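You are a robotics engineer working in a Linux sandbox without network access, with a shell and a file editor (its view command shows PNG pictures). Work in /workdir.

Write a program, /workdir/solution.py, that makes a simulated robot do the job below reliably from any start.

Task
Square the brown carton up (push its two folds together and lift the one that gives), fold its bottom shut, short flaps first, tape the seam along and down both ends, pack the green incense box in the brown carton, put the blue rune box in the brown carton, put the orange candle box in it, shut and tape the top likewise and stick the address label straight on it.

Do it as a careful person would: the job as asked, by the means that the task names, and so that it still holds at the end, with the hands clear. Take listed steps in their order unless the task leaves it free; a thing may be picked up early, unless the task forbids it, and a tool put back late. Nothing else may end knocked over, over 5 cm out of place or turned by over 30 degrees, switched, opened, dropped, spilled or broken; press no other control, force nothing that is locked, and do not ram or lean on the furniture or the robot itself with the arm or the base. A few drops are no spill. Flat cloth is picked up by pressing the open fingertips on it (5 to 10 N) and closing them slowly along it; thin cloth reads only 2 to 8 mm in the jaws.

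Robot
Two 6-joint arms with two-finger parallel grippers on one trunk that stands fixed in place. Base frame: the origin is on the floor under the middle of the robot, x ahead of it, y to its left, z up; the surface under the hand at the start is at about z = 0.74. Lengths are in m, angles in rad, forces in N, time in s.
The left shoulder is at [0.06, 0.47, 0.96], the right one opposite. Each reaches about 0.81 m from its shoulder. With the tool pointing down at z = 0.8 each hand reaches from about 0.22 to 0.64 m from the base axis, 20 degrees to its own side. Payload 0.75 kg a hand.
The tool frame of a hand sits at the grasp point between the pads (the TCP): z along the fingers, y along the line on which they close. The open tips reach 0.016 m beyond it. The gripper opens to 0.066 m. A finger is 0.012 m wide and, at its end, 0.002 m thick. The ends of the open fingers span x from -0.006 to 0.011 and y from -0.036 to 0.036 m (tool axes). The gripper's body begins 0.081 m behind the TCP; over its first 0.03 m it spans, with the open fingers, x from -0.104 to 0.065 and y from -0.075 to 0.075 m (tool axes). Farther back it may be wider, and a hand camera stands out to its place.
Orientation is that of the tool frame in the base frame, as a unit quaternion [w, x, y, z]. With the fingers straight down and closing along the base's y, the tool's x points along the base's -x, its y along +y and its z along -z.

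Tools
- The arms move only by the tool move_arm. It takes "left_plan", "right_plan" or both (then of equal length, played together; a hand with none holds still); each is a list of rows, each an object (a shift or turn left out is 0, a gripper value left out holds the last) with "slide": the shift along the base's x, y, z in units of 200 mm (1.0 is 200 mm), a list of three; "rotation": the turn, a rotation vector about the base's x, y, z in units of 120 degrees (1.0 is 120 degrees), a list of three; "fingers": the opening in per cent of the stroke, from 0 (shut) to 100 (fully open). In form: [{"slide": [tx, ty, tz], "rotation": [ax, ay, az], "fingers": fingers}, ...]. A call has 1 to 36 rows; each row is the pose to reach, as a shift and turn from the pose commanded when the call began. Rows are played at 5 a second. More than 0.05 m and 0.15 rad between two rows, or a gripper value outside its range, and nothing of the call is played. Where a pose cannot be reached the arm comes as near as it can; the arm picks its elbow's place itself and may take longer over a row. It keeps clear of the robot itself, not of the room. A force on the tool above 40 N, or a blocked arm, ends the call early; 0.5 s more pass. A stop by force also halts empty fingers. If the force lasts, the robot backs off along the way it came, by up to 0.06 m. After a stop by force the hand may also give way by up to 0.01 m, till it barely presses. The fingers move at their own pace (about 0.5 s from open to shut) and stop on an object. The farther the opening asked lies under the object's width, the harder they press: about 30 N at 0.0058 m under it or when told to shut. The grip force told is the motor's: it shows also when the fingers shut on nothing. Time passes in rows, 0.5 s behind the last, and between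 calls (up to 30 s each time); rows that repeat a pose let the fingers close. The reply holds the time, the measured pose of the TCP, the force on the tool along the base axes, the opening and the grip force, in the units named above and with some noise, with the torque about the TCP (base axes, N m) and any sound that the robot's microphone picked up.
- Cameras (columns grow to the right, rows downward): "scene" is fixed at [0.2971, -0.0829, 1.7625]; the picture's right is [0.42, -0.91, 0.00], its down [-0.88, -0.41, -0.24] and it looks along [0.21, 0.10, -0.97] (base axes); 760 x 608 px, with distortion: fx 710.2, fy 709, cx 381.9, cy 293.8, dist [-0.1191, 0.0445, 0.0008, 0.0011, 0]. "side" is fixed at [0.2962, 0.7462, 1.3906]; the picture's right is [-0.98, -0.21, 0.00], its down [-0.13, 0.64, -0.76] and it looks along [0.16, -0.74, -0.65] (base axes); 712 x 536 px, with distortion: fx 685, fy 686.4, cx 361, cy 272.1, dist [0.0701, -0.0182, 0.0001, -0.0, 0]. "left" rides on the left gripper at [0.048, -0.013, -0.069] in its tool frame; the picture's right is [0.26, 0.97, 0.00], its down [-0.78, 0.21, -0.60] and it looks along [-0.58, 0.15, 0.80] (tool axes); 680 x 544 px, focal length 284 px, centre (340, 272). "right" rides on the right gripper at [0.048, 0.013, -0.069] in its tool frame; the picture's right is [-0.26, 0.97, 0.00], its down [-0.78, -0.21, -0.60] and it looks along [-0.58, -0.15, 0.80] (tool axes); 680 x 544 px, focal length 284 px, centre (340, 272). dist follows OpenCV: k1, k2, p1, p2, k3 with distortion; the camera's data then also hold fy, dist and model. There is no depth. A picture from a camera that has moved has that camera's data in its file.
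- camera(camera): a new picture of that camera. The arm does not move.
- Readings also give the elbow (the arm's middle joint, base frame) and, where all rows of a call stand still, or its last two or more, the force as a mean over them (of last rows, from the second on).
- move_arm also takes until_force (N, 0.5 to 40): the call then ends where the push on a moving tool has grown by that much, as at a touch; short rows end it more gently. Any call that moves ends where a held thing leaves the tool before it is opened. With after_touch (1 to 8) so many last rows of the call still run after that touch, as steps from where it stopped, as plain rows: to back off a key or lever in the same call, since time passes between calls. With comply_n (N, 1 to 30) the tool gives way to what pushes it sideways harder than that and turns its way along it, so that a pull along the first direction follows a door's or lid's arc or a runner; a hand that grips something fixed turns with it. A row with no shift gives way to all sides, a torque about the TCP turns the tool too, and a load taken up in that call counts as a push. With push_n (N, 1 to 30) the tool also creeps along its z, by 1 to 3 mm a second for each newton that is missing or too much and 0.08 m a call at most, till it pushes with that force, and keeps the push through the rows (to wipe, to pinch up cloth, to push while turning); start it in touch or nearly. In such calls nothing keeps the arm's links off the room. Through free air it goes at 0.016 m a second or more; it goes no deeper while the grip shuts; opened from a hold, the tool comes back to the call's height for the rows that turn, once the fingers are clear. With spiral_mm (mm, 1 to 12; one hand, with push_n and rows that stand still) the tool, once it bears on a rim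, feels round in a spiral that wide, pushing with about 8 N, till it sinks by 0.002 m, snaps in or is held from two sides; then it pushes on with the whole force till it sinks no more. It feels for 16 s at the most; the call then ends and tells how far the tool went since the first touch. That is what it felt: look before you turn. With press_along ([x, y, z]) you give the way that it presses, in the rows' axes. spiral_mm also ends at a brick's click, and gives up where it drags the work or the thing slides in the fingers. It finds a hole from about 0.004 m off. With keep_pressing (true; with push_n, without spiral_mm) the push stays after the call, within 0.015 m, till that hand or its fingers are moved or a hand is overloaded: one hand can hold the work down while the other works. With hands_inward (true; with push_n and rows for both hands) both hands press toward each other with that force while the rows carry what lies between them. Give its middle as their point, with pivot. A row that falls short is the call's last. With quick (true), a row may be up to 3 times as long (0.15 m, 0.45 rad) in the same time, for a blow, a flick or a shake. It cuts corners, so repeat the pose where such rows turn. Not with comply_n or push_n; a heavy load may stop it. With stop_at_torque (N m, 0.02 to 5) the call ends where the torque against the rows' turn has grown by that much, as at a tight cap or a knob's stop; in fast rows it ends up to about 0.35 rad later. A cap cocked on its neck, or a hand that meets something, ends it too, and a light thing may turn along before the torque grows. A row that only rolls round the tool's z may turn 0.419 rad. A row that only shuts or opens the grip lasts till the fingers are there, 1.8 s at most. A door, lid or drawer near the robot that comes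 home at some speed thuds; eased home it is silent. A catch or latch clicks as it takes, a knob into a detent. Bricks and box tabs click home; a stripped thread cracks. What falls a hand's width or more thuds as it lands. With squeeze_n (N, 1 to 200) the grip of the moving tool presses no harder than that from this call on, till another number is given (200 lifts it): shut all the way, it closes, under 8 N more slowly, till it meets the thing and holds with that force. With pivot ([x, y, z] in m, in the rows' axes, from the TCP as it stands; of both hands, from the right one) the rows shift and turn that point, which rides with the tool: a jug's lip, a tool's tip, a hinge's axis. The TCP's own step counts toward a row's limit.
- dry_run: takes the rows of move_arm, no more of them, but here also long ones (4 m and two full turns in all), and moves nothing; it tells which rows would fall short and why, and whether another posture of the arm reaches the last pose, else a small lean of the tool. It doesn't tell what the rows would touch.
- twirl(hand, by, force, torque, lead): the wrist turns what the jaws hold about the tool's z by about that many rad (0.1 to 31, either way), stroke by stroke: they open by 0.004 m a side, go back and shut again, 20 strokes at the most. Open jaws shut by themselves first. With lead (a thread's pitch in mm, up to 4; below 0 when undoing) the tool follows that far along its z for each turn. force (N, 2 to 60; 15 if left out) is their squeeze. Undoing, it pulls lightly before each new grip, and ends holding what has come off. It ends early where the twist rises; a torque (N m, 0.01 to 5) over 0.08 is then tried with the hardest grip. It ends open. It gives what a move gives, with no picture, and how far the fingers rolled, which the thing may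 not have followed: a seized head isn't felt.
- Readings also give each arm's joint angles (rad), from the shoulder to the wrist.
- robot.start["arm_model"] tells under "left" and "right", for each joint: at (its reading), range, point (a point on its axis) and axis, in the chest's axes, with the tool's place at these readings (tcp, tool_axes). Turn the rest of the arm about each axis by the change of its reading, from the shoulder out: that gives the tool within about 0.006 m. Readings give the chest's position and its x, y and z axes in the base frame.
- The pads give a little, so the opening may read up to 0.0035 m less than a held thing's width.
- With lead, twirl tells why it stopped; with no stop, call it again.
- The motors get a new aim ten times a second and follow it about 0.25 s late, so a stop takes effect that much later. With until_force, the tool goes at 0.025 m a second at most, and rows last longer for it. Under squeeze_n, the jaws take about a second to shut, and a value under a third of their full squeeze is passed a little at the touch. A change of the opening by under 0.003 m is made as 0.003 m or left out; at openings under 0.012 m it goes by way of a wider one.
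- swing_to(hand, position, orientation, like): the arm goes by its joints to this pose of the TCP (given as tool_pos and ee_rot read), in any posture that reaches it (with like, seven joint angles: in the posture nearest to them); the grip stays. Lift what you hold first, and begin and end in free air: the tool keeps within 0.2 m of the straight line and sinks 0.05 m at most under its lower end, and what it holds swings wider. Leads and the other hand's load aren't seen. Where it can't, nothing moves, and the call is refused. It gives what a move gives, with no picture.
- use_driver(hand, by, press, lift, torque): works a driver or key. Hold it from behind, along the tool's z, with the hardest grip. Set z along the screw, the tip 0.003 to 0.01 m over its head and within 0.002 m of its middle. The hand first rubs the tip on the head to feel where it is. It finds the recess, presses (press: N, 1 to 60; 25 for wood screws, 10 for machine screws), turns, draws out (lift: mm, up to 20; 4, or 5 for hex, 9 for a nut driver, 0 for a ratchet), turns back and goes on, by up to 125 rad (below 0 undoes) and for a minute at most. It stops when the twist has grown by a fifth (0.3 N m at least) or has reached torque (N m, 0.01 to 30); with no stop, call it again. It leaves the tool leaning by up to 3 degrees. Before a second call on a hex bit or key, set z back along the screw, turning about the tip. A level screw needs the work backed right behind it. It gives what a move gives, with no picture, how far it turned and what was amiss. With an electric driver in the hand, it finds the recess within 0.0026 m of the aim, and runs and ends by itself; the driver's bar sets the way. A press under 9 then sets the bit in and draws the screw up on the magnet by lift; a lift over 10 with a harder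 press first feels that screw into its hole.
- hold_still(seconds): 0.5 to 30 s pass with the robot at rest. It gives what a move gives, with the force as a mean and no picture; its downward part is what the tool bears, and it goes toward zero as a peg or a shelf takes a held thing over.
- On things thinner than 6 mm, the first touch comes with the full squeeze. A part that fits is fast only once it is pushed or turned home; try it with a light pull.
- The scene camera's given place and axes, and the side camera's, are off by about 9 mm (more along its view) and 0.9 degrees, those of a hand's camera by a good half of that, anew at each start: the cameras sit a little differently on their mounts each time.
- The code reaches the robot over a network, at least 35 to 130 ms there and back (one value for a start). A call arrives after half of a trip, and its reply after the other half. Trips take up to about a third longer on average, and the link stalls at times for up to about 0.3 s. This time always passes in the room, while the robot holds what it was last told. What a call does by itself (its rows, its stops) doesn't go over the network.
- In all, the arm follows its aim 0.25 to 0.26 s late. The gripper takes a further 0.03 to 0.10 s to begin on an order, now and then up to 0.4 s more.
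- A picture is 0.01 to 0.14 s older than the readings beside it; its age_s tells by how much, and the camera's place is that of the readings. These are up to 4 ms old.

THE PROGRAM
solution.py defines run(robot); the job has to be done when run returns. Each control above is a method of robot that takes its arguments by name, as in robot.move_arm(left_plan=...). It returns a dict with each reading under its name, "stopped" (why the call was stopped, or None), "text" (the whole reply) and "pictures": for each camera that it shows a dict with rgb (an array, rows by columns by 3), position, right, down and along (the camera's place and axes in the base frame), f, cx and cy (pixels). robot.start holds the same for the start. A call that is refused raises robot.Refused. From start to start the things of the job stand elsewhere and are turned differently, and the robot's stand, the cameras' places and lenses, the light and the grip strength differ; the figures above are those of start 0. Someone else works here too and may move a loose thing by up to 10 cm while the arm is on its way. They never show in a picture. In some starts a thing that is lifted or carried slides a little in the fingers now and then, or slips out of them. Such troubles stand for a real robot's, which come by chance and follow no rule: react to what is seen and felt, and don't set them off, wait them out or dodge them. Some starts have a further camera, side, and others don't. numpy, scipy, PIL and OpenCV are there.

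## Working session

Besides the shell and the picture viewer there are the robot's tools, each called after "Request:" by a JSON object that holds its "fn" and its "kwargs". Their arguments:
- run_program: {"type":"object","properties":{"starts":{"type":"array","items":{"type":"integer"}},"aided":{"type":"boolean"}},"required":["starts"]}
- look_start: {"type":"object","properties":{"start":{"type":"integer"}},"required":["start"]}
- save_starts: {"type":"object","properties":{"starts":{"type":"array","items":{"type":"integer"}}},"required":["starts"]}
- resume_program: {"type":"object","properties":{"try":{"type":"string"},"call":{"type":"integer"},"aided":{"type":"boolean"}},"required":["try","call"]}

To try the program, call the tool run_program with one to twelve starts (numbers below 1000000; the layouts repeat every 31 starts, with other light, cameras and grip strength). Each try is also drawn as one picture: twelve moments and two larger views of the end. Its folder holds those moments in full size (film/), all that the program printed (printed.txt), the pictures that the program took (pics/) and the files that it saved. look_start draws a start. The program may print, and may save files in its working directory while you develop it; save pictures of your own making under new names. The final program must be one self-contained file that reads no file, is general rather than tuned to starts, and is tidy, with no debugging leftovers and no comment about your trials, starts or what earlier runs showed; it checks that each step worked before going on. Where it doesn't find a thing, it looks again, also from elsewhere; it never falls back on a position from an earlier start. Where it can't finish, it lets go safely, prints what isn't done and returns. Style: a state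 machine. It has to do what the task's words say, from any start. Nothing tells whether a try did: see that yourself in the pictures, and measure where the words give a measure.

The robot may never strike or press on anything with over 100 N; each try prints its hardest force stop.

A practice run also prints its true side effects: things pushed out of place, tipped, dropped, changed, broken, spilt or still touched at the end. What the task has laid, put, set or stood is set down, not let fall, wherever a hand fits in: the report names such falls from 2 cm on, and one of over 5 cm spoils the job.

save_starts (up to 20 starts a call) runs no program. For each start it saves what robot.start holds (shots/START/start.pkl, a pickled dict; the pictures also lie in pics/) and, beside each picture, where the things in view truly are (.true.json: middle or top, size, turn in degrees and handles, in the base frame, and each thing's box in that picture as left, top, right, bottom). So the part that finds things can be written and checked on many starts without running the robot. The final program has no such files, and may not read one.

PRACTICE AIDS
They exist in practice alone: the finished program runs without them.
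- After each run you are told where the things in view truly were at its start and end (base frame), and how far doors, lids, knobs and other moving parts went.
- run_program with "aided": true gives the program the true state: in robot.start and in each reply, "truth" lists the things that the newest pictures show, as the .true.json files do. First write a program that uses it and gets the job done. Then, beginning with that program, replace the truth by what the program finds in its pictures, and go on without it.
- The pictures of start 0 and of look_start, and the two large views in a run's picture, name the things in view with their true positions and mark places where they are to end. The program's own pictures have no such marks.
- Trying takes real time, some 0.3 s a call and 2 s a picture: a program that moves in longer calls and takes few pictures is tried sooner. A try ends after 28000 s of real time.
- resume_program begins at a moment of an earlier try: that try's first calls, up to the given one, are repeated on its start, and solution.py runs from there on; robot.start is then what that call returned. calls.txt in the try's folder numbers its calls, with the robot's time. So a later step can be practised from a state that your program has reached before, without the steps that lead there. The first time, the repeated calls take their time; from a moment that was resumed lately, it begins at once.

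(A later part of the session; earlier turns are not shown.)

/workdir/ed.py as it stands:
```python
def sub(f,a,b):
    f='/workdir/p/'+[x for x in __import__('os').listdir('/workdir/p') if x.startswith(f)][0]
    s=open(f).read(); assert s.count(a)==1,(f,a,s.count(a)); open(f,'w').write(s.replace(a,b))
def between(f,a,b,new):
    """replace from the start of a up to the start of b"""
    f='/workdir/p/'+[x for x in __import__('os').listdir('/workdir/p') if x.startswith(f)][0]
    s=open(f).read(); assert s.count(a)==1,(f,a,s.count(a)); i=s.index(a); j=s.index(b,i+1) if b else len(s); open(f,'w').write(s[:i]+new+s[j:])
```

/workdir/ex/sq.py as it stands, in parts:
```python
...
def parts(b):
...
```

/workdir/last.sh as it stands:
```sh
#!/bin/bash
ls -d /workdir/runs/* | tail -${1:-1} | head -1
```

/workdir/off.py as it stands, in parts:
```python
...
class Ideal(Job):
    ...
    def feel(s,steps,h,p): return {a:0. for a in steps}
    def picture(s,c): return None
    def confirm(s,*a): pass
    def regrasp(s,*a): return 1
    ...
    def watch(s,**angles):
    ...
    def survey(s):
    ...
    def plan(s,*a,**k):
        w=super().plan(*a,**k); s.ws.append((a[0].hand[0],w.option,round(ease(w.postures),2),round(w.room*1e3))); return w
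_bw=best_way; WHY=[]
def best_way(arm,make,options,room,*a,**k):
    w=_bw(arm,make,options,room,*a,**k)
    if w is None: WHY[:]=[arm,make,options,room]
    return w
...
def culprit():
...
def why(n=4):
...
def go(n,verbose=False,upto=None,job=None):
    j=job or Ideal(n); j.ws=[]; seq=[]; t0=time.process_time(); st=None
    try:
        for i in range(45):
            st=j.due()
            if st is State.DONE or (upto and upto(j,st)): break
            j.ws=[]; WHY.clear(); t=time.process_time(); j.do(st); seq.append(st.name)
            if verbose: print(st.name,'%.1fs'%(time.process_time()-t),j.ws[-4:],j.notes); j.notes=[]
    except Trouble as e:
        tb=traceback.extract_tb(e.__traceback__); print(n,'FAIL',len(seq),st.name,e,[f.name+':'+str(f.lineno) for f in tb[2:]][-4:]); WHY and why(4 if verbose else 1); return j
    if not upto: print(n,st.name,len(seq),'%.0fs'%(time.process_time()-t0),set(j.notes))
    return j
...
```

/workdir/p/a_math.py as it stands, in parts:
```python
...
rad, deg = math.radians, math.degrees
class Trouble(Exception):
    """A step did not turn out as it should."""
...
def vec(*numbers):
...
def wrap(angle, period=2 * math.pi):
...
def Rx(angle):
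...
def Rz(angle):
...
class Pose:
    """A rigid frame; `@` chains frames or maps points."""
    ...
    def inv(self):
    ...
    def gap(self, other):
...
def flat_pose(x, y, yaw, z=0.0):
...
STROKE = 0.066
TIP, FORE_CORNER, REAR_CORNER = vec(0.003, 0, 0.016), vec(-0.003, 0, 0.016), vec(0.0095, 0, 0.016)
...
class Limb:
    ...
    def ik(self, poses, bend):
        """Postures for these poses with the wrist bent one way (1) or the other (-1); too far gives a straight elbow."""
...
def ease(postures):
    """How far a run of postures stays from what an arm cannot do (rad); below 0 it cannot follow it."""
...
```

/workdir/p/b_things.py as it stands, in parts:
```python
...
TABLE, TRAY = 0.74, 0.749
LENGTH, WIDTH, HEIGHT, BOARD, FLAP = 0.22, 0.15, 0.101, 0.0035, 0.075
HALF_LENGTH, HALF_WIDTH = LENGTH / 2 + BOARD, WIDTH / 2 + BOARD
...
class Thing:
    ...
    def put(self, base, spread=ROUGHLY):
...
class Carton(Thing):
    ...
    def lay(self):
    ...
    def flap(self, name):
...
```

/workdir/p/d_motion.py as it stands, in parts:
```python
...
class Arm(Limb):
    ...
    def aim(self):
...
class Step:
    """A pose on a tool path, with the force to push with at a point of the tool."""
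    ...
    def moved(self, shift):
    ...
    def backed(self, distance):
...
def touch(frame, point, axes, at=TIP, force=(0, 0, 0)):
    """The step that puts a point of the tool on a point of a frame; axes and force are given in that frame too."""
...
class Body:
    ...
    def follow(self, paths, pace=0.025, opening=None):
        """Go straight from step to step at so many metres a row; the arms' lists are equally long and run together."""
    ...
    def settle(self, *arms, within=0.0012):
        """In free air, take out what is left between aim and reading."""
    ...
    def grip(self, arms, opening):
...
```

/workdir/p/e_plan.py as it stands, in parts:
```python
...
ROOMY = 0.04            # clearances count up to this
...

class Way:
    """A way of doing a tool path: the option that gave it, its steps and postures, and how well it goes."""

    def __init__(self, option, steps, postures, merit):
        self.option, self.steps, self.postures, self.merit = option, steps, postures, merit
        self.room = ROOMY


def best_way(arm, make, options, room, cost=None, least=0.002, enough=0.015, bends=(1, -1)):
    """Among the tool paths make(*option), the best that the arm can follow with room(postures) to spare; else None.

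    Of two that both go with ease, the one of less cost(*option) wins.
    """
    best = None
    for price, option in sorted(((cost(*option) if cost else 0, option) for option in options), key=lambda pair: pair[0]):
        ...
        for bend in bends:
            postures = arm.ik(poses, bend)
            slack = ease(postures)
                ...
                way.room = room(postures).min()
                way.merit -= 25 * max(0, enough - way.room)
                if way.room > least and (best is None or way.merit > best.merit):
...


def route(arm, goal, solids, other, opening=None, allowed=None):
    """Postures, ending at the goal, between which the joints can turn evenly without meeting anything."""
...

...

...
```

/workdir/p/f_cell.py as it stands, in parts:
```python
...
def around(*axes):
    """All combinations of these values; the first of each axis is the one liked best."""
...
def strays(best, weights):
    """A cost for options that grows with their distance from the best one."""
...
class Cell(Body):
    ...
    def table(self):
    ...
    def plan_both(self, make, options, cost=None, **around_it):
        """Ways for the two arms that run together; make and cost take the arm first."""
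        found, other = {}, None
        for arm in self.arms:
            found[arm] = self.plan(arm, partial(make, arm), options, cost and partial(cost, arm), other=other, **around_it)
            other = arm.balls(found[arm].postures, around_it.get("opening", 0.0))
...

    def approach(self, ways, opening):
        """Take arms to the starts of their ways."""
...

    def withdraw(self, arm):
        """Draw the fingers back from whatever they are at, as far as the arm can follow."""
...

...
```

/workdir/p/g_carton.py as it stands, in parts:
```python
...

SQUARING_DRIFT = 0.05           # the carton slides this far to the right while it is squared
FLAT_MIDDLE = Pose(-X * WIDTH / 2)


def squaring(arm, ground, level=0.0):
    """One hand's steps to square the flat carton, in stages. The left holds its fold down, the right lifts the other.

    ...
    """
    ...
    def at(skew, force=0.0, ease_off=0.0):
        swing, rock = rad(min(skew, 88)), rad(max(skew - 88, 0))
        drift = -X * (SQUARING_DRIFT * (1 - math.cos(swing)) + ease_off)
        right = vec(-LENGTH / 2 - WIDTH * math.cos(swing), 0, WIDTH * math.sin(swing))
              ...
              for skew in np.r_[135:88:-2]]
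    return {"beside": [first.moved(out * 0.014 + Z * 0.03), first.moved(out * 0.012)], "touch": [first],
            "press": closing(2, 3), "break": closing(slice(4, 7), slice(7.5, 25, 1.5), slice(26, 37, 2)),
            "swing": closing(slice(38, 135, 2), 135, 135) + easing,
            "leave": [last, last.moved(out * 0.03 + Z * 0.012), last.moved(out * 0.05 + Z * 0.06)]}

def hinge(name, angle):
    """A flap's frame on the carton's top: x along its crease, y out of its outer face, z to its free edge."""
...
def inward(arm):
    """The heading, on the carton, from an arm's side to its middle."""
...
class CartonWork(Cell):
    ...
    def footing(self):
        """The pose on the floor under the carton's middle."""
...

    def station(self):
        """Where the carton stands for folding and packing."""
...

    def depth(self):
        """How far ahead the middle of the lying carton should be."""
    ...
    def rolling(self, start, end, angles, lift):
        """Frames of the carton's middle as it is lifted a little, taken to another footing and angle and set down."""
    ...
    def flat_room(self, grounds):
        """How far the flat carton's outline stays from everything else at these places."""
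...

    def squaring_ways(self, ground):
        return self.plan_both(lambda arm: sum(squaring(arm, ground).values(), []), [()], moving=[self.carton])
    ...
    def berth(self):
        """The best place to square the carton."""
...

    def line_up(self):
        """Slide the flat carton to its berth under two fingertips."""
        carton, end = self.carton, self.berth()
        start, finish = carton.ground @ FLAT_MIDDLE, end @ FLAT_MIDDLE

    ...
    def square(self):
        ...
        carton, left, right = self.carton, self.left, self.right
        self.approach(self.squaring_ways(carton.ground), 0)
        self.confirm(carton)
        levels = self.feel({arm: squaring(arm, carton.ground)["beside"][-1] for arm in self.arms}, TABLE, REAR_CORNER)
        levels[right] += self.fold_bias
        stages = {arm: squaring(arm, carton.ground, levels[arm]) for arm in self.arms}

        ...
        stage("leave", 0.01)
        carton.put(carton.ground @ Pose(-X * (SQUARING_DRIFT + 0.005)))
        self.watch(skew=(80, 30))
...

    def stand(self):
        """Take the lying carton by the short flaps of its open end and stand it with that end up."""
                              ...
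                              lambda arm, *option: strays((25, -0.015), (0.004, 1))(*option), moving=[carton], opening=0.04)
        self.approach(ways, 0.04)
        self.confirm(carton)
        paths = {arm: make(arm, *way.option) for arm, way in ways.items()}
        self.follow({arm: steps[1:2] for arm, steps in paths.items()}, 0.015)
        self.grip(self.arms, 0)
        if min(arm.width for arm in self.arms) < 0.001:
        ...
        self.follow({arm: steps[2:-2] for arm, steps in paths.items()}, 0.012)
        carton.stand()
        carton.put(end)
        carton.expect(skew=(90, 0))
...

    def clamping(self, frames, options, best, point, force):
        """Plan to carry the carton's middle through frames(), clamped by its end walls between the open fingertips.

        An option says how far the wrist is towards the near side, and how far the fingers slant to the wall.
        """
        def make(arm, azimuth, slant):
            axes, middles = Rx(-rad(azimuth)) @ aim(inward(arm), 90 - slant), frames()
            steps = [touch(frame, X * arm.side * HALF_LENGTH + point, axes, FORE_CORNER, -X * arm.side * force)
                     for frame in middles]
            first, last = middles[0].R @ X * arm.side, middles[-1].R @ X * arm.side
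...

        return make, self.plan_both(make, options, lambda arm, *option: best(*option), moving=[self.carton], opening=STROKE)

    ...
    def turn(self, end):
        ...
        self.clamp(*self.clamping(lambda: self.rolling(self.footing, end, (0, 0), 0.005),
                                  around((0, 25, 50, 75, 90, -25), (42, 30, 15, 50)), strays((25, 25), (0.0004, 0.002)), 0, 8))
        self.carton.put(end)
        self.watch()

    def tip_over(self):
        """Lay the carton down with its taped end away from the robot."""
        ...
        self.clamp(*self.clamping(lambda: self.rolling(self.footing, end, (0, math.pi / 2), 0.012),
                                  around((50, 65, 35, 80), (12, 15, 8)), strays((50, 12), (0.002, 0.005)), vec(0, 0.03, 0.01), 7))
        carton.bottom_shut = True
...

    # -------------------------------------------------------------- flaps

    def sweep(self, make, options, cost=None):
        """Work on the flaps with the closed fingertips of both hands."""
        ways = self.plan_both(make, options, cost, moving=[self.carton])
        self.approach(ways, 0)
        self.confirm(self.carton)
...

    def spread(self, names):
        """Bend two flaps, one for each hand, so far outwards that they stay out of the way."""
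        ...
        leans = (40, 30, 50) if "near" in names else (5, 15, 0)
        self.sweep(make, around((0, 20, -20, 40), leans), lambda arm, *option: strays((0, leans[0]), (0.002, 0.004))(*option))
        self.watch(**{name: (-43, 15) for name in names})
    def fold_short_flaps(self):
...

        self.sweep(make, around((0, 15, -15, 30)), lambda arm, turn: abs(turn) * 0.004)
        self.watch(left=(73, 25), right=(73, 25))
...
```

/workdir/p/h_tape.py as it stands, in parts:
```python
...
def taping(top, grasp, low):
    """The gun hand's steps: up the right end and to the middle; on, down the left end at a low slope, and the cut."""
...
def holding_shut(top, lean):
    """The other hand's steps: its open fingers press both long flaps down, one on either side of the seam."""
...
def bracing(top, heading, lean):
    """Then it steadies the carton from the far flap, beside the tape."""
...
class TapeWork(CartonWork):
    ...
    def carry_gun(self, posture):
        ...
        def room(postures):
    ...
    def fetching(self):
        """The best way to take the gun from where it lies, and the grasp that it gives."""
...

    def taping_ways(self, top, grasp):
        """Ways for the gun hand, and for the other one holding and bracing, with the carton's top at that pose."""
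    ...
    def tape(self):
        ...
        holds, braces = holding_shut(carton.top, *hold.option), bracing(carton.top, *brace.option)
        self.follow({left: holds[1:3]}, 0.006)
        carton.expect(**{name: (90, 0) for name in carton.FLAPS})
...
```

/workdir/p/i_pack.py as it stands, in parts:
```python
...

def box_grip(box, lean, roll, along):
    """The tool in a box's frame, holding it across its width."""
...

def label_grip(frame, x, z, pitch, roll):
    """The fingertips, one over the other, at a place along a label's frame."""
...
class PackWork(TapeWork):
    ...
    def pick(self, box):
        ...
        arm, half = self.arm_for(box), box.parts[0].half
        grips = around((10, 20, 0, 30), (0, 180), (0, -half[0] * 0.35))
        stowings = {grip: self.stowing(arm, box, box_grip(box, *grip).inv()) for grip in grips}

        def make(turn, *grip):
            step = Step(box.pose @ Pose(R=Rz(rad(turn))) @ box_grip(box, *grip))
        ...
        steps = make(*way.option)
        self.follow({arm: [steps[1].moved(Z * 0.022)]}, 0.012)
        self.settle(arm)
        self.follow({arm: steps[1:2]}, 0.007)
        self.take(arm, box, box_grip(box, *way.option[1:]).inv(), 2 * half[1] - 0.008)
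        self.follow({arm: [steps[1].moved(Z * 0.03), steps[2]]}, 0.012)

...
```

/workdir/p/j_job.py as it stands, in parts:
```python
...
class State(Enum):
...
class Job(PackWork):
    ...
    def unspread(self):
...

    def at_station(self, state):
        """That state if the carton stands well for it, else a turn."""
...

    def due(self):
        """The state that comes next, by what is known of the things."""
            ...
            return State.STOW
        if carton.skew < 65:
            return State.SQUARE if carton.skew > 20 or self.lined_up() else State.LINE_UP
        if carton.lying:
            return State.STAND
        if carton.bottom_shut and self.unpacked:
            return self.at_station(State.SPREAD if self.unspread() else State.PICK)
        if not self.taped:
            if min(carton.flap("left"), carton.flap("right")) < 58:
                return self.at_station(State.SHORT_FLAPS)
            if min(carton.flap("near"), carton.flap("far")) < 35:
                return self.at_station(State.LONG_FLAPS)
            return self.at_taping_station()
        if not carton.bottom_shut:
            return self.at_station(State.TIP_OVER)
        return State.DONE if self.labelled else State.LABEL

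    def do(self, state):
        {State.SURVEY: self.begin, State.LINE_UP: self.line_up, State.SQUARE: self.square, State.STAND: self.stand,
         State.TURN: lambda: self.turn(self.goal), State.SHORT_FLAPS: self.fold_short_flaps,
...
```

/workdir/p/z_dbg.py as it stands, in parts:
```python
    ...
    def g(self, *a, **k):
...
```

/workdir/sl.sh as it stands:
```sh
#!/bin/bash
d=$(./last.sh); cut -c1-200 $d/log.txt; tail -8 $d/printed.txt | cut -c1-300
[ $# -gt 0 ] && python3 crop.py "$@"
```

Request:
{"fn": "resume_program", "kwargs": {"try": "runs/065_start6", "call": 166, "aided": true}}

```text
start 6: the program ran to its end; ended at 294 s after 0 calls; force stops 0; side effects: none; picture: runs/067_start6/film.png
truly, at the start (base frame, m): brown carton middle [0.465, 0.035, 0.742], turned -90.0 degrees; green incense box middle [0.488, 0.293, 0.762], turned -78.0 degrees; brown carton inside top [0.42, 0.035, 0.818], turned -90.0 degrees; blue rune box middle [0.417, -0.432, 0.765], turned -78.0 degrees; orange candle box middle [0.508, -0.388, 0.774], turned -67.0 degrees; address label middle [0.622, 0.315, 0.824], turned -81.0 degrees; brown carton back bottom flap middle [0.376, -0.115, 0.751], turned to 0.0 degrees (shut 90.0, open 0.0); brown carton left bottom flap middle [0.38, 0.07, 0.748], turned to 0.0 degrees (shut 90.0, open 0.0); brown carton front bottom flap middle [0.376, 0.035, 0.742], turned to 0.0 degrees (shut 90.0, open 0.0); brown carton back wall middle [0.465, -0.115, 0.751], turned to 178.0 degrees (shut 90.0, open 0.0); brown carton left wall middle [0.465, 0.07, 0.748], turned to 2.0 degrees (shut 90.0, open 0.0); brown carton left top flap middle [0.55, 0.07, 0.748], turned to 0.0 degrees (shut 90.0, open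 0.0); brown carton back top flap middle [0.554, -0.115, 0.751], turned to 0.0 degrees (shut 90.0, open 0.0); brown carton front top flap middle [0.554, 0.035, 0.742], turned to 0.0 degrees (shut 90.0, open 0.0); order board middle [0.587, 0.309, 0.744], turned -81.0 degrees
truly, at the end (base frame, m): brown carton middle [0.411, 0.059, 0.866], turned -25.0 degrees; green incense box middle [0.488, 0.293, 0.762], turned -78.0 degrees; brown carton inside top [0.443, 0.128, 0.911], turned -25.0 degrees; blue rune box middle [0.417, -0.432, 0.765], turned -78.0 degrees; orange candle box middle [0.508, -0.388, 0.774], turned -67.0 degrees; address label middle [0.622, 0.315, 0.824], turned -81.0 degrees; brown carton left bottom flap middle [0.369, 0.155, 0.951], turned to -3.4 degrees (shut 90.0, open 0.0); brown carton front bottom flap middle [0.411, 0.059, 0.955], turned to 1.3 degrees (shut 90.0, open 0.0); brown carton back bottom flap middle [0.531, 0.154, 0.955], turned to 0.4 degrees (shut 90.0, open 0.0); brown carton left wall middle [0.37, 0.153, 0.866], turned to 62.3 degrees (shut 90.0, open 0.0); brown carton back wall middle [0.531, 0.154, 0.866], turned to 117.7 degrees (shut 90.0, open 0.0); brown carton right bottom flap middle [0.572, 0.06, 0.951], turned to 1.2 degrees (shut 90.0, open 0.0); brown carton left top flap middle [0.37, 0.154, 0.782], turned to -0.2 degrees (shut 90.0, open 0.0); brown carton right wall middle [0.572, 0.059, 0.866], turned to 62.3 degrees (shut 90.0, open 0.0); brown carton front top flap middle [0.411, 0.059, 0.778], turned to 0.3 degrees (shut 90.0, open 0.0); brown carton back top flap middle [0.531, 0.153, 0.778], turned to 1.5 degrees (shut 90.0, open 0.0)
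truly, parts that move: brown carton back bottom flap turns from 90 (shut) to 0 (open) degrees: 0 at the start, -0.8 to 0.4 on the way, 0.4 at the end; brown carton left bottom flap turns from 90 (shut) to 0 (open) degrees: 0 at the start, -21 to 1.9 on the way, -3.4 at the end; brown carton front bottom flap turns from 90 (shut) to 0 (open) degrees: 0 at the start, 0 to 1.3 on the way, 1.3 at the end; brown carton back wall turns from 90 (shut) to 0 (open) degrees: 178 at the start, 49 to 178 on the way, 117.7 at the end; brown carton left wall turns from 90 (shut) to 0 (open) degrees: 2 at the start, 2 to 131 on the way, 62.3 at the end; brown carton left top flap turns from 90 (shut) to 0 (open) degrees: 0 at the start, -0.2 to 0 on the way, -0.2 at the end; brown carton back top flap turns from 90 (shut) to 0 (open) degrees: 0 at the start, -0.2 to 1.5 on the way, 1.5 at the end; brown carton front top flap turns from 90 (shut) to 0 (open) degrees: 0 at the start, -0.3 to 13.4 on the way, 0.3 at the end
```

```bash
cd /workdir && ./sl.sh
```

```text
calls 166 cpu 1
```

```bash
cd /workdir && export OMP_NUM_THREADS=1 OPENBLAS_NUM_THREADS=1 && cat > t10.py <<'EOF'
import sys; sys.argv=['x']
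exec(open('/workdir/off.py').read().split("if __name__")[0])
for n in range(31):
    k=Ideal(n); k.survey(); k.ws=[]; g=k.berth(); s=f'{n} x{g.p[0]:.3f} y{g.p[1]:.3f} flat {k.flat_room([g])*1e3:.0f}'
    try:
        w=k.squaring_ways(g)
        for a in k.arms:
            r=k.room(a,moving=[k.carton])(w[a].postures); s+=f' | {a.hand[0]} e{ease(w[a].postures):.2f} r{w[a].room*1e3:.0f}'+(f' at {r.argmin()/3:.0f}/{len(r)//3} '+culprit() if r.min()<0.012 else '')
    except Trouble as e: s+=' '+str(e); print(s); why(1); continue
    print(s)
EOF
python3 t10.py
```

```text
0 x0.465 y0.050 flat 42 the left arm has no way to do this
   () bend -1 ease 0.20 at 0.0/104 lo3 room -12 at 51.0 ball 5 vs green [0.51 0.24 0.76] -12
1 x0.465 y0.020 flat 27 | l e0.34 r16 | r e0.51 r6 at 1/103 ball 5 vs tape [ 0.49 -0.38  0.78] 6
2 x0.465 y0.065 flat 53 | l e0.39 r20 | r e0.51 r26
3 x0.465 y0.050 flat 18 | l e0.37 r20 | r e0.51 r21
4 x0.465 y-0.010 flat 45 | l e0.30 r12 | r e0.51 r17
5 x0.465 y0.095 flat 23 | l e0.41 r20 | r e0.48 r11 at 1/103 ball 5 vs tape [ 0.52 -0.31  0.78] 11
6 x0.465 y0.005 flat 36 | l e0.32 r16 | r e0.51 r18
7 x0.465 y0.035 flat 20 | l e0.36 r11 at 103/103 ball 5 vs dark [0.44 0.33 0.79] 11 | r e0.51 r7 at 1/103 ball 5 vs tape [ 0.48 -0.38  0.78] 7
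8 x0.465 y0.035 flat 40 | l e0.36 r19 | r e0.51 r17
9 x0.465 y0.050 flat 28 the left arm has no way to do this
   () bend 1 ease 0.37 at 101.0/104 hi1 room -15 at 51.0 ball 5 vs green [0.53 0.22 0.76] -15
10 x0.465 y0.050 flat 13 the left arm has no way to do this
   () bend 1 ease 0.37 at 101.0/104 hi1 room -13 at 1.0 ball 5 vs white [0.51 0.31 0.82] -13
11 x0.465 y0.035 flat 42 | l e0.36 r11 at 101/103 ball 5 vs card [0.52 0.28 0.74] 11 | r e0.51 r26
12 x0.465 y0.050 flat 18 the left arm has no way to do this
   () bend -1 ease 0.20 at 0.0/104 lo3 room -35 at 102.0 ball 5 vs dark [0.42 0.25 0.79] -35
13 x0.465 y0.005 flat 31 | l e0.32 r9 at 103/103 ball 5 vs dark [0.42 0.29 0.79] 9 | r e0.51 r5 at 1/103 ball 5 vs red [ 0.48 -0.38  0.78] 5
14 x0.465 y0.035 flat 13 | l e0.36 r10 at 103/103 ball 5 vs dark [0.52 0.32 0.79] 10 | r e0.51 r5 at 1/103 ball 5 vs red [ 0.45 -0.35  0.78] 5
15 x0.465 y0.050 flat 1 the left arm has no way to do this
   () bend 1 ease 0.37 at 101.0/104 hi1 room -22 at 0.7 ball -6 vs dark [0.53 0.25 0.79] -22
16 x0.451 y0.095 flat 17 | l e0.44 r20 | r e0.50 r11 at 1/103 ball 5 vs tape [ 0.42 -0.32  0.78] 11
17 x0.465 y0.035 flat 42 | l e0.36 r14 | r e0.51 r9 at 1/103 ball 5 vs orange [ 0.45 -0.36  0.77] 9
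18 x0.465 y0.050 flat 32 the left arm has no way to do this
   () bend 1 ease 0.37 at 101.0/104 hi1 room -18 at 102.7 ball 5 vs dark [0.52 0.31 0.79] -18
19 x0.465 y0.050 flat 49 | l e0.37 r11 at 103/103 ball 5 vs dark [0.5  0.34 0.79] 11 | r e0.51 r23
20 x0.465 y0.005 flat 21 | l e0.32 r20 | r e0.51 r22
21 x0.465 y0.005 flat 31 | l e0.32 r5 at 103/103 ball 5 vs dark [0.43 0.29 0.79] 5 | r e0.51 r6 at 1/103 ball -5 vs orange [ 0.48 -0.35  0.77] 6
22 x0.465 y0.050 flat 27 the left arm has no way to do this
   () bend 1 ease 0.37 at 101.0/104 hi1 room -18 at 102.7 ball 5 vs dark [0.52 0.29 0.79] -18
23 x0.465 y-0.025 flat 77 | l e0.28 r20 | r e0.51 r40
24 x0.465 y0.050 flat 48 | l e0.37 r8 at 103/103 ball 5 vs dark [0.42 0.34 0.79] 8 | r e0.51 r20
25 x0.465 y0.050 flat 28 the left arm has no way to do this
   () bend 1 ease 0.37 at 101.0/104 hi1 room -16 at 1.3 ball 5 vs white [0.5  0.28 0.82] -16
26 x0.465 y0.080 flat 17 | l e0.40 r9 at 102/103 ball 5 vs green [0.45 0.37 0.76] 9 | r e0.50 r5 at 1/103 ball 5 vs dark [ 0.45 -0.27  0.78] 5
27 x0.465 y0.050 flat 15 the left arm has no way to do this
   () bend 1 ease 0.37 at 101.0/104 hi1 room -11 at 50.7 ball 5 vs green [0.44 0.25 0.76] -11
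28 x0.465 y0.035 flat 25 | l e0.36 r12 | r e0.51 r4 at 1/103 ball 5 vs dark [ 0.46 -0.33  0.78] 4
29 x0.465 y0.050 flat -4 the right arm has no way to do this
   () bend 1 ease 0.51 at 1.0/104 st0 room -4 at 2.0 ball -26 vs card [ 0.5  -0.39  0.74] -4
30 x0.465 y0.005 flat 47 | l e0.32 r9 at 103/103 ball 5 vs dark [0.42 0.29 0.79] 9 | r e0.51 r14
```

```bash
cd /workdir && export OMP_NUM_THREADS=1 OPENBLAS_NUM_THREADS=1 && python3 - <<'EOF'
from ed import *
sub('g_','''SQUARING_DRIFT = 0.05           # the carton slides this far to the right while it is squared
''','''DRIFTS = (0.06, 0.1)            # the carton may be slid this far to the right while it is squared
''')
sub('g_','def squaring(arm, ground, level=0.0):','def squaring(arm, ground, slide, level=0.0):')
sub('g_','(SQUARING_DRIFT * (1 - math.cos(swing)) + ease_off)','(slide * (1 - math.cos(swing)) + ease_off)')
sub('g_','''[first.moved(out * 0.014 + Z * 0.03), first.moved(out * 0.012)]''','''[first.moved(out * 0.01 + Z * 0.035), first.moved(out * 0.009)]''')
sub('g_','''[last, last.moved(out * 0.03 + Z * 0.012), last.moved(out * 0.05 + Z * 0.06)]''','''[last, last.moved(out * 0.02 + Z * 0.015), last.moved(out * 0.035 + Z * 0.07)]''')
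between('g_','    def squaring_ways(self','    def line_up(self','''    def squaring_ways(self, ground, drift):
        def make(arm):
            return [step for steps in squaring(arm, ground, drift).values() for step in steps[:-1:8] + steps[-1:]]

        return self.plan_both(make, [()], moving=[self.carton])

    def squaring_merit(self, ground, drift):
        """How well the carton can be squared from there, and then stood up."""
        lying = ground @ Pose(-X * drift)
        return min(merit(self.squaring_ways, ground, drift), merit(lambda: self.standing(lying, self.station())[1]),
                   (self.flat_room([ground]) + 0.008) / 0.015, (lying.p[0] - self.edge) / 0.06)

    def berth(self):
        """The best place to square the carton, and how well that goes there."""
        def value(x, y, turn, drift):
            return self.squaring_merit(flat_pose(self.depth() + x, y, rad(90 + turn)), drift)

        options = around((0, -0.02, 0.02, -0.04), np.r_[-0.025:0.1:0.012], (0, 8, -8), DRIFTS)
        (x, y, turn, _), worth = best_of(options, value, strays((0, 0.05, 0, DRIFTS[0]), (4, 1.5, 0.015, 1)))
        return flat_pose(self.depth() + x, y, rad(90 + turn)), worth

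    def lined_up(self):
        ground = self.carton.ground
        here = max(self.squaring_merit(ground, drift) for drift in DRIFTS)
        return abs(wrap(ground.yaw - rad(90))) < rad(12) and (here > 0.6 or here > max(0, self.berth()[1] - 0.3))

''')
sub('g_','carton, end = self.carton, self.berth()\n','carton, end = self.carton, self.berth()[0]\n')
sub('g_','''        self.approach(self.squaring_ways(carton.ground), 0)
''','''        drift = max(DRIFTS, key=partial(self.squaring_merit, carton.ground))
        self.approach(self.squaring_ways(carton.ground, drift), 0)
''')
sub('g_','''        levels = self.feel({arm: squaring(arm, carton.ground)["beside"][-1] for arm in self.arms}, TABLE, REAR_CORNER)''','''        beside = {arm: squaring(arm, carton.ground, drift)["beside"][-1] for arm in self.arms}
        levels = self.feel(beside, TABLE, REAR_CORNER)''')
sub('g_','squaring(arm, carton.ground, levels[arm])','squaring(arm, carton.ground, drift, levels[arm])')
sub('g_','(SQUARING_DRIFT + 0.005)','(drift + 0.005)')
between('g_','    def stand(self):','        self.approach(ways, 0.04)\n        self.confirm(carton)\n        paths','''    def standing(self, start, end):
        """Plan to take the lying carton by the short flaps of its open end and stand it with that end up."""
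        def make(arm, lean, across):
            frames = self.rolling(start or self.footing, end, (-math.pi / 2, 0), 0.01)
            name, splay = arm.hand, np.interp(range(len(frames)), (1, 5), (0, -22))
            steps = [Step(frame @ Pose(Z * HEIGHT / 2) @ hinge(name, angle) @ Pose(R=Rz(rad(90 * arm.side)))
                          @ Pose((0, across, 0.055), aim(90, lean, 180)), Z * 0.4) for frame, angle in zip(frames, splay)]
            return [steps[0].backed(0.046)] + steps + [steps[-1].backed(0.045)]

        cost = strays((25, -0.015), (0.004, 1))
        return make, self.plan_both(make, around((25, 15, 35, 45), (-0.015, 0, 0.015)), cost, moving=[self.carton], opening=0.04)

    def stand(self):
        carton, end = self.carton, self.station()
        make, ways = self.standing(None, end)
''')
sub('f_','''        """Ways for the two arms that run together; make and cost take the arm first."""''','''        """Ways for the two arms that run together; make takes the arm first."""''')
sub('f_','options, cost and partial(cost, arm), other=other','options, cost, other=other')
sub('g_','self.plan_both(make, options, lambda arm, *option: best(*option), moving','self.plan_both(make, options, best, moving')
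sub('g_','lambda arm, *option: strays((0, leans[0]), (0.002, 0.004))(*option))','strays((0, leans[0]), (0.002, 0.004)))')
sub('g_','lambda arm, turn: abs(turn) * 0.004)','strays(0, [0.004]))')
sub('e_','''def route(arm''','''def merit(plan, *arguments):
    """How well the ways that this plan gives go, up to 1; -1 if there are none."""
    try:
        ways = plan(*arguments)
    except Trouble:
        return -1.0
    ways = ways.values() if isinstance(ways, dict) else ways
    return min(min(ease(way.postures) / 0.15, way.room / 0.015, 1.0) for way in ways)


def best_of(options, value, cost):
    """The option whose value, which is 1 at most, less its cost is greatest; and that value."""
    best = (-np.inf, None, -1.0)
    for option in sorted(options, key=lambda option: cost(*option)):
        if best[0] > 1 - cost(*option):
            break
        worth = value(*option)
        best = max(best, (worth - cost(*option), option, worth), key=lambda entry: entry[0])
    return best[1:]


def route(arm''')
EOF
cat > t10.py <<'EOF'
import sys; NS=[int(x) for x in sys.argv[1:]]; sys.argv=['x']
exec(open('/workdir/off.py').read().split("if __name__")[0])
for n in NS:
    k=Ideal(n); k.survey(); k.ws=[]; t=time.process_time(); g,worth=k.berth(); d=max(DRIFTS,key=partial(k.squaring_merit,g)); s=f'{n} {time.process_time()-t:.0f}s x{g.p[0]:.3f} y{g.p[1]:.3f} h{deg(g.yaw):.0f} d{d} W{worth:.2f} now{k.lined_up():d} flat {k.flat_room([g])*1e3:.0f} stand {merit(lambda:k.standing(g@Pose(-X*d),k.station())[1]):.2f}'
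    try:
        w=k.squaring_ways(g,d)
        for a in k.arms:
            r=k.room(a,moving=[k.carton])(w[a].postures); s+=(f' | {a.hand[0]} at {r.argmin()/3:.0f}/{len(r)//3} '+culprit() if r.min()<0.012 else '')
    except Trouble as e: s+=' '+str(e); print(s); why(1); continue
    print(s)
EOF
cat > par.sh <<'EOF'
#!/bin/bash
# par.sh script [layouts]: two processes
export OMP_NUM_THREADS=1 OPENBLAS_NUM_THREADS=1; s=$1; shift; a=(${@:-$(seq 0 30)}); e=(); o=()
for i in "${!a[@]}"; do (( i % 2 )) && o+=(${a[i]}) || e+=(${a[i]}); done
python3 $s ${e[@]} > v/o1.txt 2>&1 & python3 $s ${o[@]} > v/o2.txt 2>&1; wait; cat v/o1.txt v/o2.txt | cut -c1-230
EOF
chmod +x par.sh; ./par.sh t10.py
```

```text
0 0s x0.465 y0.047 h90 d0.1 W1.00 now0 flat 39 stand 1.00
2 0s x0.465 y0.059 h90 d0.06 W1.00 now1 flat 47 stand 1.00
4 1s x0.465 y-0.013 h90 d0.06 W1.00 now0 flat 42 stand 1.00
6 0s x0.465 y0.023 h90 d0.06 W1.00 now1 flat 53 stand 1.00
8 0s x0.465 y0.035 h90 d0.06 W1.00 now0 flat 40 stand 1.00
10 15s x0.445 y0.035 h90 d0.1 W0.57 now0 flat 27 stand 0.57 | l at 1/21 ball 5 vs white [0.51 0.31 0.82] 12
12 13s x0.485 y0.023 h82 d0.1 W0.30 now0 flat 10 stand 1.00 | l at 1/21 ball -1 vs dark [0.42 0.25 0.79] 4 | r at 1/21 ball 5 vs red [ 0.44 -0.36  0.78] 5
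14 6s x0.465 y0.047 h98 d0.06 W0.90 now0 flat 5 stand 1.00
16 8s x0.451 y0.095 h90 d0.06 W0.82 now0 flat 17 stand 0.92
18 13s x0.465 y0.023 h82 d0.06 W0.26 now0 flat -1 stand 0.57 | l at 1/21 ball 5 vs dark [0.52 0.31 0.79] 10 | r at 1/21 ball -10 vs blue [ 0.39 -0.33  0.76] 4
20 0s x0.465 y0.011 h90 d0.06 W1.00 now0 flat 27 stand 1.00
22 13s x0.445 y0.047 h98 d0.1 W0.61 now0 flat 11 stand 0.61 | r at 1/21 ball -22 vs card [ 0.43 -0.41  0.74] 10
24 0s x0.465 y0.047 h90 d0.1 W0.99 now0 flat 45 stand 1.00
26 15s x0.465 y0.083 h82 d0.06 W0.57 now0 flat 27 stand 0.57 | r at 1/21 ball 5 vs dark [ 0.45 -0.27  0.78] 12
28 2s x0.465 y0.035 h98 d0.06 W1.00 now0 flat 10 stand 1.00
30 6s x0.465 y-0.001 h90 d0.06 W0.84 now0 flat 41 stand 1.00
1 0s x0.465 y0.047 h90 d0.1 W1.00 now0 flat 27 stand 1.00
3 0s x0.465 y0.047 h90 d0.06 W1.00 now0 flat 15 stand 1.00
5 6s x0.465 y0.095 h90 d0.06 W0.85 now0 flat 23 stand 1.00
7 4s x0.465 y0.035 h98 d0.06 W0.96 now0 flat 26 stand 1.00
9 4s x0.465 y0.023 h98 d0.1 W1.00 now0 flat 31 stand 1.00
11 1s x0.465 y0.023 h90 d0.1 W1.00 now0 flat 30 stand 1.00
13 4s x0.485 y0.047 h82 d0.06 W1.00 now0 flat 47 stand 1.00
15 13s x0.445 y0.035 h98 d0.1 W0.37 now1 flat 4 stand 0.61 | l at 1/21 ball -22 vs card [0.54 0.3  0.74] 6 | r at 1/21 ball -10 vs blue [ 0.52 -0.3   0.76] 11
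17 1s x0.485 y0.047 h90 d0.06 W1.00 now0 flat 24 stand 1.00
19 0s x0.465 y0.047 h90 d0.06 W1.00 now0 flat 46 stand 1.00
21 13s x0.465 y-0.001 h82 d0.06 W0.57 now0 flat 19 stand 0.57 | r at 1/21 ball -5 vs orange [ 0.48 -0.35  0.77] 11
23 0s x0.465 y-0.001 h90 d0.1 W0.99 now1 flat 53 stand 1.00
25 3s x0.465 y0.011 h98 d0.06 W1.00 now0 flat 12 stand 1.00
27 3s x0.465 y0.059 h98 d0.1 W1.00 now0 flat 18 stand 1.00
29 14s x0.445 y0.083 h98 d0.1 W0.61 now0 flat 9 stand 0.61 | r at 1/21 ball -22 vs card [ 0.5  -0.39  0.74] 12
```

```bash
cd /workdir && export OMP_NUM_THREADS=1 OPENBLAS_NUM_THREADS=1 && python3 - <<'EOF'
from ed import *
between('e_','class Way:','def best_way','''class Way:
    """A way of doing a tool path: what made it and with which option, its steps and postures, and how well it goes."""

    def __init__(self, make, option, steps, postures):
        self.make, self.option, self.steps, self.postures = make, option, steps, postures
        self.ease, self.room, self.merit = ease(postures), ROOMY, 0.0

    def anew(self):
        """Its steps for where the things are now known to be."""
        return self.make(*self.option)


''')
between('e_','            postures = arm.ik(poses, bend)','                way.merit -= 25','''            way = Way(make, option, steps, arm.ik(poses, bend))
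            way.merit = min(way.ease, 0.2) - price - 0.004 * np.abs(way.postures[0] - arm.goal).sum()
            if way.ease > 0 and (best is None or way.merit > best.merit):
                way.room = room(way.postures).min()
''')
between('e_','def merit(plan','def best_of','''def merit(plan, *arguments):
    """How well the way or ways that this plan gives go, up to 1; -1 if there are none."""
    try:
        ways = plan(*arguments)
    except Trouble:
        return -1.0
    ways = [ways] if isinstance(ways, Way) else ways.values()
    return min(min(way.ease / 0.15, way.room / 0.015, 1.0) for way in ways)


''')
between('g_','    def station(self):','    def depth(self)','''    def merit_at(self, ground, plan, *arguments):
        """How well a plan would go with the carton at that place."""
        kept = self.carton.ground
        self.carton.put(ground)
        worth = merit(plan, *arguments)
        self.carton.put(kept)
        return worth

    def station(self, aside=0.0):
        """Where the carton stands for folding and packing."""
        return flat_pose(max(0.42, self.edge + 0.09), aside, rad(90))

''')
between('g_','    def squaring_ways(self','    def line_up(self','''    def squaring_ways(self, drift):
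        def make(arm):
            stages = squaring(arm, self.carton.ground, drift)
            return [step for steps in stages.values() for step in steps[:-1:8] + steps[-1:]]

        return self.plan_both(make, [()], moving=[self.carton])

    def squaring_merit(self, ground, drift):
        """How well the carton can be squared from there, and then stood up."""
        return min(self.merit_at(ground, self.squaring_ways, drift), (self.flat_room([ground]) + 0.008) / 0.015,
                   self.merit_at(ground @ Pose(-X * drift), self.standing_ways), (ground.p[0] - self.edge) / 0.06)

    def berth(self):
        """A better place to square the carton than where it lies, if there is one and it is needed; else None."""
        def place(ahead, aside, turn):
            return flat_pose(self.depth() + ahead, aside, rad(90 + turn))

        ground = self.carton.ground
        here = max(self.squaring_merit(ground, drift) for drift in DRIFTS) if abs(wrap(ground.yaw - rad(90))) < rad(13) else -1
        if here > 0.6:
            return None
        options = around((0, -0.02, 0.02, -0.04), np.r_[-0.025:0.1:0.012], (0, 8, -8), DRIFTS)
        best, worth = best_of(options, lambda *option: self.squaring_merit(place(*option[:3]), option[3]),
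                              strays((0, 0.05, 0, DRIFTS[0]), (4, 1.5, 0.015, 1)))
        return None if here > max(0, worth - 0.3) else place(*best[:3])

''')
sub('g_','''    def line_up(self):
        """Slide the flat carton to its berth under two fingertips."""
        carton, end = self.carton, self.berth()[0]
''','''    def line_up(self, end):
        """Slide the flat carton to another place under two fingertips."""
        carton = self.carton
''')
sub('g_','self.approach(self.squaring_ways(carton.ground, drift), 0)','self.approach(self.squaring_ways(drift), 0)')
between('g_','    def standing(self','        self.follow({arm: steps[1:2] for arm, steps in paths.items()}, 0.015)\n        self.grip(self.arms, 0)','''    def standing_ways(self):
        def make(arm, lean, across):
            frames = self.rolling(self.footing, self.station(), (-math.pi / 2, 0), 0.01)
            name, splay = arm.hand, np.interp(range(len(frames)), (1, 5), (0, -22))
            steps = [Step(frame @ Pose(Z * HEIGHT / 2) @ hinge(name, angle) @ Pose(R=Rz(rad(90 * arm.side)))
                          @ Pose((0, across, 0.055), aim(90, lean, 180)), Z * 0.4) for frame, angle in zip(frames, splay)]
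            return [steps[0].backed(0.046)] + steps + [steps[-1].backed(0.045)]

        return self.plan_both(make, around((25, 15, 35, 45), (-0.015, 0, 0.015)), strays((25, -0.015), (0.004, 1)),
                              moving=[self.carton], opening=0.04)

    def stand(self):
        """Take the lying carton by the short flaps of its open end and stand it with that end up."""
        carton = self.carton
        paths = self.come_to(carton, self.standing_ways(), 0.04)
''')
sub('g_','''        carton.stand()
        carton.put(end)''','''        carton.stand()
        carton.put(self.station())''')
sub('f_','''    def withdraw(self''','''    def come_to(self, thing, ways, opening):
        """Approach a thing, make sure that it is still there and give each arm's steps for where exactly it is."""
        self.approach(ways, opening)
        self.confirm(thing, *(() if thing is self.carton else ways))
        return {arm: way.anew() for arm, way in ways.items()}

    def withdraw(self''')
between('g_','    def clamping(self','    # -------------------------------------------------------------- flaps','''    def clamping_ways(self, frames, options, cost, point, force):
        """Ways to carry the carton's middle through frames(), clamped by its end walls between the open fingertips.

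        An option says how far the wrist is towards the near side, how far the fingers slant to the wall, and their roll.
        """
        def make(arm, azimuth, slant, roll):
            axes, middles = Rx(-rad(azimuth)) @ aim(inward(arm), 90 - slant, roll), frames()
            steps = [touch(frame, X * arm.side * HALF_LENGTH + point, axes, REAR_CORNER if roll and slant < 0 else FORE_CORNER,
                           -X * arm.side * force) for frame in middles]
            first, last = middles[0].R @ X * arm.side, middles[-1].R @ X * arm.side
            return [steps[0].moved(first * 0.016), steps[0].moved(0)] + steps + [steps[-1].moved(0), steps[-1].moved(last * 0.016)]

        return self.plan_both(make, options, cost, moving=[self.carton], opening=STROKE)

    def clamp(self, ways):
        paths = self.come_to(self.carton, ways, STROKE)
        self.follow({arm: steps[1:3] for arm, steps in paths.items()}, 0.006)
        self.follow({arm: steps[3:] for arm, steps in paths.items()}, 0.008)

    def turning_ways(self, end):
        return self.clamping_ways(lambda: self.rolling(self.footing, end, (0, 0), 0.005),
                                  around((0, 25, 50, 75, 90, -25), (42, 30, 15, 50), (0,)),
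                                  strays((25, 25, 0), (0.0004, 0.002, 0)), 0, 8)

    def turn(self, end):
        """Turn and shift the standing carton on the table."""
        self.clamp(self.turning_ways(end))
        self.carton.put(end)
        self.watch()

    def place_for(self, plan, options, place, cost):
        """None if the plan goes well where the carton stands, else the best place to turn it to first."""
        def value(*option):
            worth = self.merit_at(place(*option), plan)
            return min(worth, merit(self.turning_ways, place(*option)) + 0.3) if worth > 0 else worth

        here = merit(plan)
        if here > 0.6:
            return None
        best, worth = best_of(options, value, cost)
        return None if here > max(0, worth - 0.3) else place(*best)

    def tipping_ways(self, end):
        return self.clamping_ways(lambda: self.rolling(self.footing, end, (0, math.pi / 2), 0.012),
                                  around((50, 65, 35, 80, 20), (12, 15, 8), (0,)), strays((50, 12, 0), (0.002, 0.005, 0)),
                                  vec(0, 0.03, 0.01), 7)

    def tipping_end(self):
        """The best place to lay the carton down, and how well that goes from where it stands."""
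        def place(ahead, aside):
            return flat_pose(self.depth() + ahead, aside, rad(90))

        best, worth = best_of(around((0, -0.02), (0, -0.025, 0.025, -0.05, 0.05, -0.075)),
                              lambda *option: merit(self.tipping_ways, place(*option)), strays(0, (8, 2)))
        return place(*best)

    def tip_over(self):
        """Lay the carton down with its taped end away from the robot."""
        carton, end = self.carton, self.tipping_end()
        self.clamp(self.tipping_ways(end))
        carton.bottom_shut = True
        carton.lay()
        carton.put(end)
        self.watch(**{name: (0, 6) for name in carton.FLAPS})

''')
sub('g_','REAR_CORNER if roll and slant < 0 else FORE_CORNER,\n                           -X * arm.side * force) for frame in middles]','FORE_CORNER, -X * arm.side * force)\n                     for frame in middles]')
sub('g_','''how far the wrist is towards the near side, how far the fingers slant to the wall, and their roll.''','''how far the wrist is towards the near side, and how far the fingers slant to the wall.''')
sub('g_','def make(arm, azimuth, slant, roll):','def make(arm, azimuth, slant):')
sub('g_','90 - slant, roll), frames()','90 - slant), frames()')
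sub('g_','''(42, 30, 15, 50), (0,)),
                                  strays((25, 25, 0), (0.0004, 0.002, 0)), 0, 8)''','''(42, 30, 15, 50)),
                                  strays((25, 25), (0.0004, 0.002)), 0, 8)''')
sub('g_','''(12, 15, 8), (0,)), strays((50, 12, 0), (0.002, 0.005, 0)),''','''(12, 15, 8)), strays((50, 12), (0.002, 0.005)),''')
sub('g_','''"""The best place to lay the carton down, and how well that goes from where it stands."""''','''"""The best place to lay the carton down from where it stands."""''')
sub('g_','best, worth = best_of(around((0, -0.02), (0, -0.025','best, _ = best_of(around((0, -0.02), (0, -0.025')
between('g_','        ways = self.plan_both(make, options, cost, moving=[self.carton])\n        self.approach','    def spread(self','''        paths = self.come_to(self.carton, self.plan_both(make, options, cost, moving=[self.carton]), 0)
        self.follow({arm: steps[1:] for arm, steps in paths.items()}, 0.01)

''')
between('h_','    def taping_ways(self','        self.follow({left: holds[1:3]}','''    def taping_ways(self, grasp):
        """Ways for the gun hand, and for the other one holding and bracing."""
        left, right, carton = self.left, self.right, self.carton
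        if abs(wrap(carton.ground.yaw - rad(150))) > rad(25):
            raise Trouble("the carton is turned the wrong way for taping")
        held, right.held = right.held, None
        try:
            tape = self.plan(right, lambda low: sum(taping(carton.top, grasp, low), []), around((25, 32, 40)),
                             strays(25, [0.005]), moving=[carton])
        finally:
            right.held = held
        hold = self.plan(left, lambda lean: holding_shut(carton.top, lean), around((50, 58, 42)), strays(50, [0.004]),
                         moving=[carton], opening=STROKE)
        brace = self.plan(left, lambda *option: bracing(carton.top, *option), around((135, 150, 120), (58, 50, 66)),
                          strays((135, 58), (0.003, 0.004)), moving=[carton])
        return {"tape": tape, "hold": hold, "brace": brace}

    def taping_place(self):
        def place(ahead, aside, turn):
            return flat_pose(max(0.435, self.edge + 0.08) + ahead, aside, rad(150 + turn))

        return self.place_for(partial(self.taping_ways, self.fetching()[1]),
                              around((0, 0.025, -0.02), (-0.06, -0.03, -0.09, 0, 0.03), (0, 8, -8, -16)), place,
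                              strays((0, -0.06, 0), (3, 2, 0.008)))

    def tape(self):
        left, right, carton = self.left, self.right, self.carton
        self.carry_gun(self.taping_ways(right.grasp)["tape"].postures[0])
        self.settle(right)
        self.regrasp(right, [self.picture(right.camera), self.picture(self.scene)])
        tape, hold, brace = self.taping_ways(right.grasp).values()
        holds = self.come_to(carton, {left: hold}, STROKE)[left]
        (first, second), braces = taping(carton.top, right.grasp, *tape.option), brace.anew()
''')
between('j_','    def at_station(self','    def due(self)','''    def after_turn(self, place, state):
        """That state, unless the carton has to be taken to a place first."""
        self.goal = place
        return state if place is None else State.LINE_UP if self.carton.lying else State.TURN

    def off_station(self):
        """The station if the carton stands too far from it; else None."""
        shift, turn = self.footing.gap(self.station())
        return None if shift < 0.03 and turn < rad(9) else self.station()

''')
between('j_','        if carton.skew < 65:','        return State.DONE if','''        if carton.skew < 65:
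            return self.after_turn(self.berth() if carton.skew < 20 else None, State.SQUARE)
        if carton.lying:
            return State.STAND
        if carton.bottom_shut and self.unpacked:
            return self.after_turn(self.off_station(), State.SPREAD if self.unspread() else State.PICK)
        if not self.taped:
            if min(carton.flap("left"), carton.flap("right")) < 58:
                return self.after_turn(self.off_station(), State.SHORT_FLAPS)
            if min(carton.flap("near"), carton.flap("far")) < 35:
                return self.after_turn(self.off_station(), State.LONG_FLAPS)
            return self.after_turn(self.taping_place(), State.TAKE_GUN)
        if not carton.bottom_shut:
            return self.after_turn(self.tipping_place(), State.TIP_OVER)
''')
sub('j_','State.LINE_UP: self.line_up,','State.LINE_UP: lambda: self.line_up(self.goal),')
sub('g_','''    def tip_over(self):''','''    def tipping_place(self):
        def plan():
            if abs(wrap(self.carton.ground.yaw - rad(90))) > rad(15):
                raise Trouble("the carton is turned the wrong way for tipping")
            return self.tipping_ways(self.tipping_end())

        return self.place_for(plan, around((0, -0.03, 0.03, -0.06)), self.station, strays(0, [2]))

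    def tip_over(self):''')
between('i_','def box_grip','def label_grip','''def box_grip(box, lean, roll, along, tilt=0):
    """The tool in a box's frame, holding it across its width. Tilted sideways, it rights the box as it closes."""
    return touch(Pose(), vec(along, 0, box.parts[0].half[2] - 0.017), Rx(rad(tilt)) @ aim(0, lean, roll)).pose


''')
between('i_','        def make(turn, *grip):','        self.follow({arm: [steps[1].moved(Z * 0.022)]}','''        def make(turn, tilt, *grip):
            step = Step(box.pose @ Pose(R=Rz(rad(turn))) @ box_grip(box, *grip, tilt))
            return [step.backed(0.04), step, step.moved(Z * 0.03).backed(0.02), step.moved(Z * 0.05).backed(0.06)]

        turns = (0, 180) if half[0] > half[1] else (0, 90, 180, 270)
        options = [(*way, *grip) for way in around(turns, (0, 9, -9, 17, -17)) for grip in grips if stowings[grip]]
        opening = min(STROKE, 2 * half[1] + 0.02)
        way = self.plan(arm, make, options,
                        lambda turn, tilt, *grip: 0.2 - stowings[grip].merit + 0.001 * grip[0] + abs(grip[2]) + 0.006 * abs(tilt),
                        enough=0.008, opening=opening, moving=[box], touching=self.trays)
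        steps = self.come_to(box, {arm: way}, opening)[arm]
''')
sub('i_','''        self.follow({arm: [steps[1].moved(Z * 0.022)]}, 0.012)''','''        self.follow({arm: [steps[1].backed(0.025)]}, 0.012)''')
sub('i_','box_grip(box, *way.option[1:]).inv()','box_grip(box, *way.option[2:]).inv()')
sub('i_','self.follow({arm: [steps[1].moved(Z * 0.03), steps[2]]}, 0.012)','self.follow({arm: steps[2:]}, 0.012)')
sub('i_','around((10, 20, 0, 30), (0, 180), (0, -half[0] * 0.35))','around((10, 20, 0, 30, 40), (0, 180), (0, -half[0] * 0.35))')
s=open('off.py').read()
s=s.replace("round(ease(w.postures),2)","round(w.ease,2)").replace("for i in range(45)","for i in range(36)")
open('off.py','w').write(s)
EOF
./par.sh off.py
```

```text
0 DONE 28 19s set()
2 DONE 27 16s set()
4 DONE 28 30s set()
6 DONE 27 17s set()
8 DONE 28 16s set()
10 DONE 28 49s set()
12 FAIL 23 TURN the left arm has no way to do this ['clamping_ways:235', 'plan_both:69', 'plan:48', 'plan:62']
   (25, 50) bend -1 ease 0.05 at 5.0/15 st0 room -12 at 0.0 ball 5 vs white [0.42 0.28 0.82] -12
14 DONE 28 25s set()
16 DONE 28 27s set()
18 DONE 28 56s set()
20 DONE 28 21s set()
22 DONE 28 33s set()
24 FAIL 27 LABEL the left arm has no way to do this ['finish:104', 'label:93', 'plan:48', 'plan:62']
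   (40, 90) bend 1 ease -0.79 at 6.0/7 lo2 room -1000 at 0.0 
26 DONE 28 32s set()
28 DONE 28 34s set()
30 FAIL 23 TURN the left arm has no way to do this ['clamping_ways:235', 'plan_both:69', 'plan:48', 'plan:62']
   (25, 50) bend -1 ease 0.05 at 5.0/15 st0 room -10 at 0.0 ball 5 vs dark [0.42 0.29 0.79] -10
1 DONE 28 17s set()
3 DONE 28 17s set()
5 FAIL 8 TAPE no free way for the right arm ['tape:189', 'carry_gun:84', 'travel:46', 'route:116']
7 FAIL 27 LABEL the left arm has no way to do this ['finish:104', 'label:93', 'plan:48', 'plan:62']
   (40, 90) bend 1 ease -0.94 at 6.0/7 lo2 room -1000 at 0.0 
9 FAIL 26 LABEL the left arm has no way to do this ['finish:104', 'label:93', 'plan:48', 'plan:62']
   (40, -90) bend 1 ease -0.33 at 6.0/7 lo2 room -1000 at 0.0 
11 DONE 28 20s set()
13 FAIL 23 TURN the left arm has no way to do this ['clamping_ways:235', 'plan_both:69', 'plan:48', 'plan:62']
   (25, 50) bend -1 ease 0.05 at 5.0/15 st0 room -10 at 0.0 ball 5 vs dark [0.42 0.29 0.79] -10
15 DONE 28 48s set()
17 DONE 28 17s set()
19 FAIL 27 LABEL the left arm has no way to do this ['finish:104', 'label:93', 'plan:48', 'plan:62']
   (40, -90) bend 1 ease -1.43 at 6.0/7 lo2 room -1000 at 0.0 
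21 FAIL 23 TURN the left arm has no way to do this ['clamping_ways:235', 'plan_both:69', 'plan:48', 'plan:62']
   (25, 50) bend -1 ease 0.05 at 5.0/15 st0 room -10 at 0.0 ball 5 vs dark [0.43 0.29 0.79] -10
23 DONE 28 30s set()
25 DONE 28 33s set()
27 DONE 28 31s set()
29 DONE 28 31s set()
```

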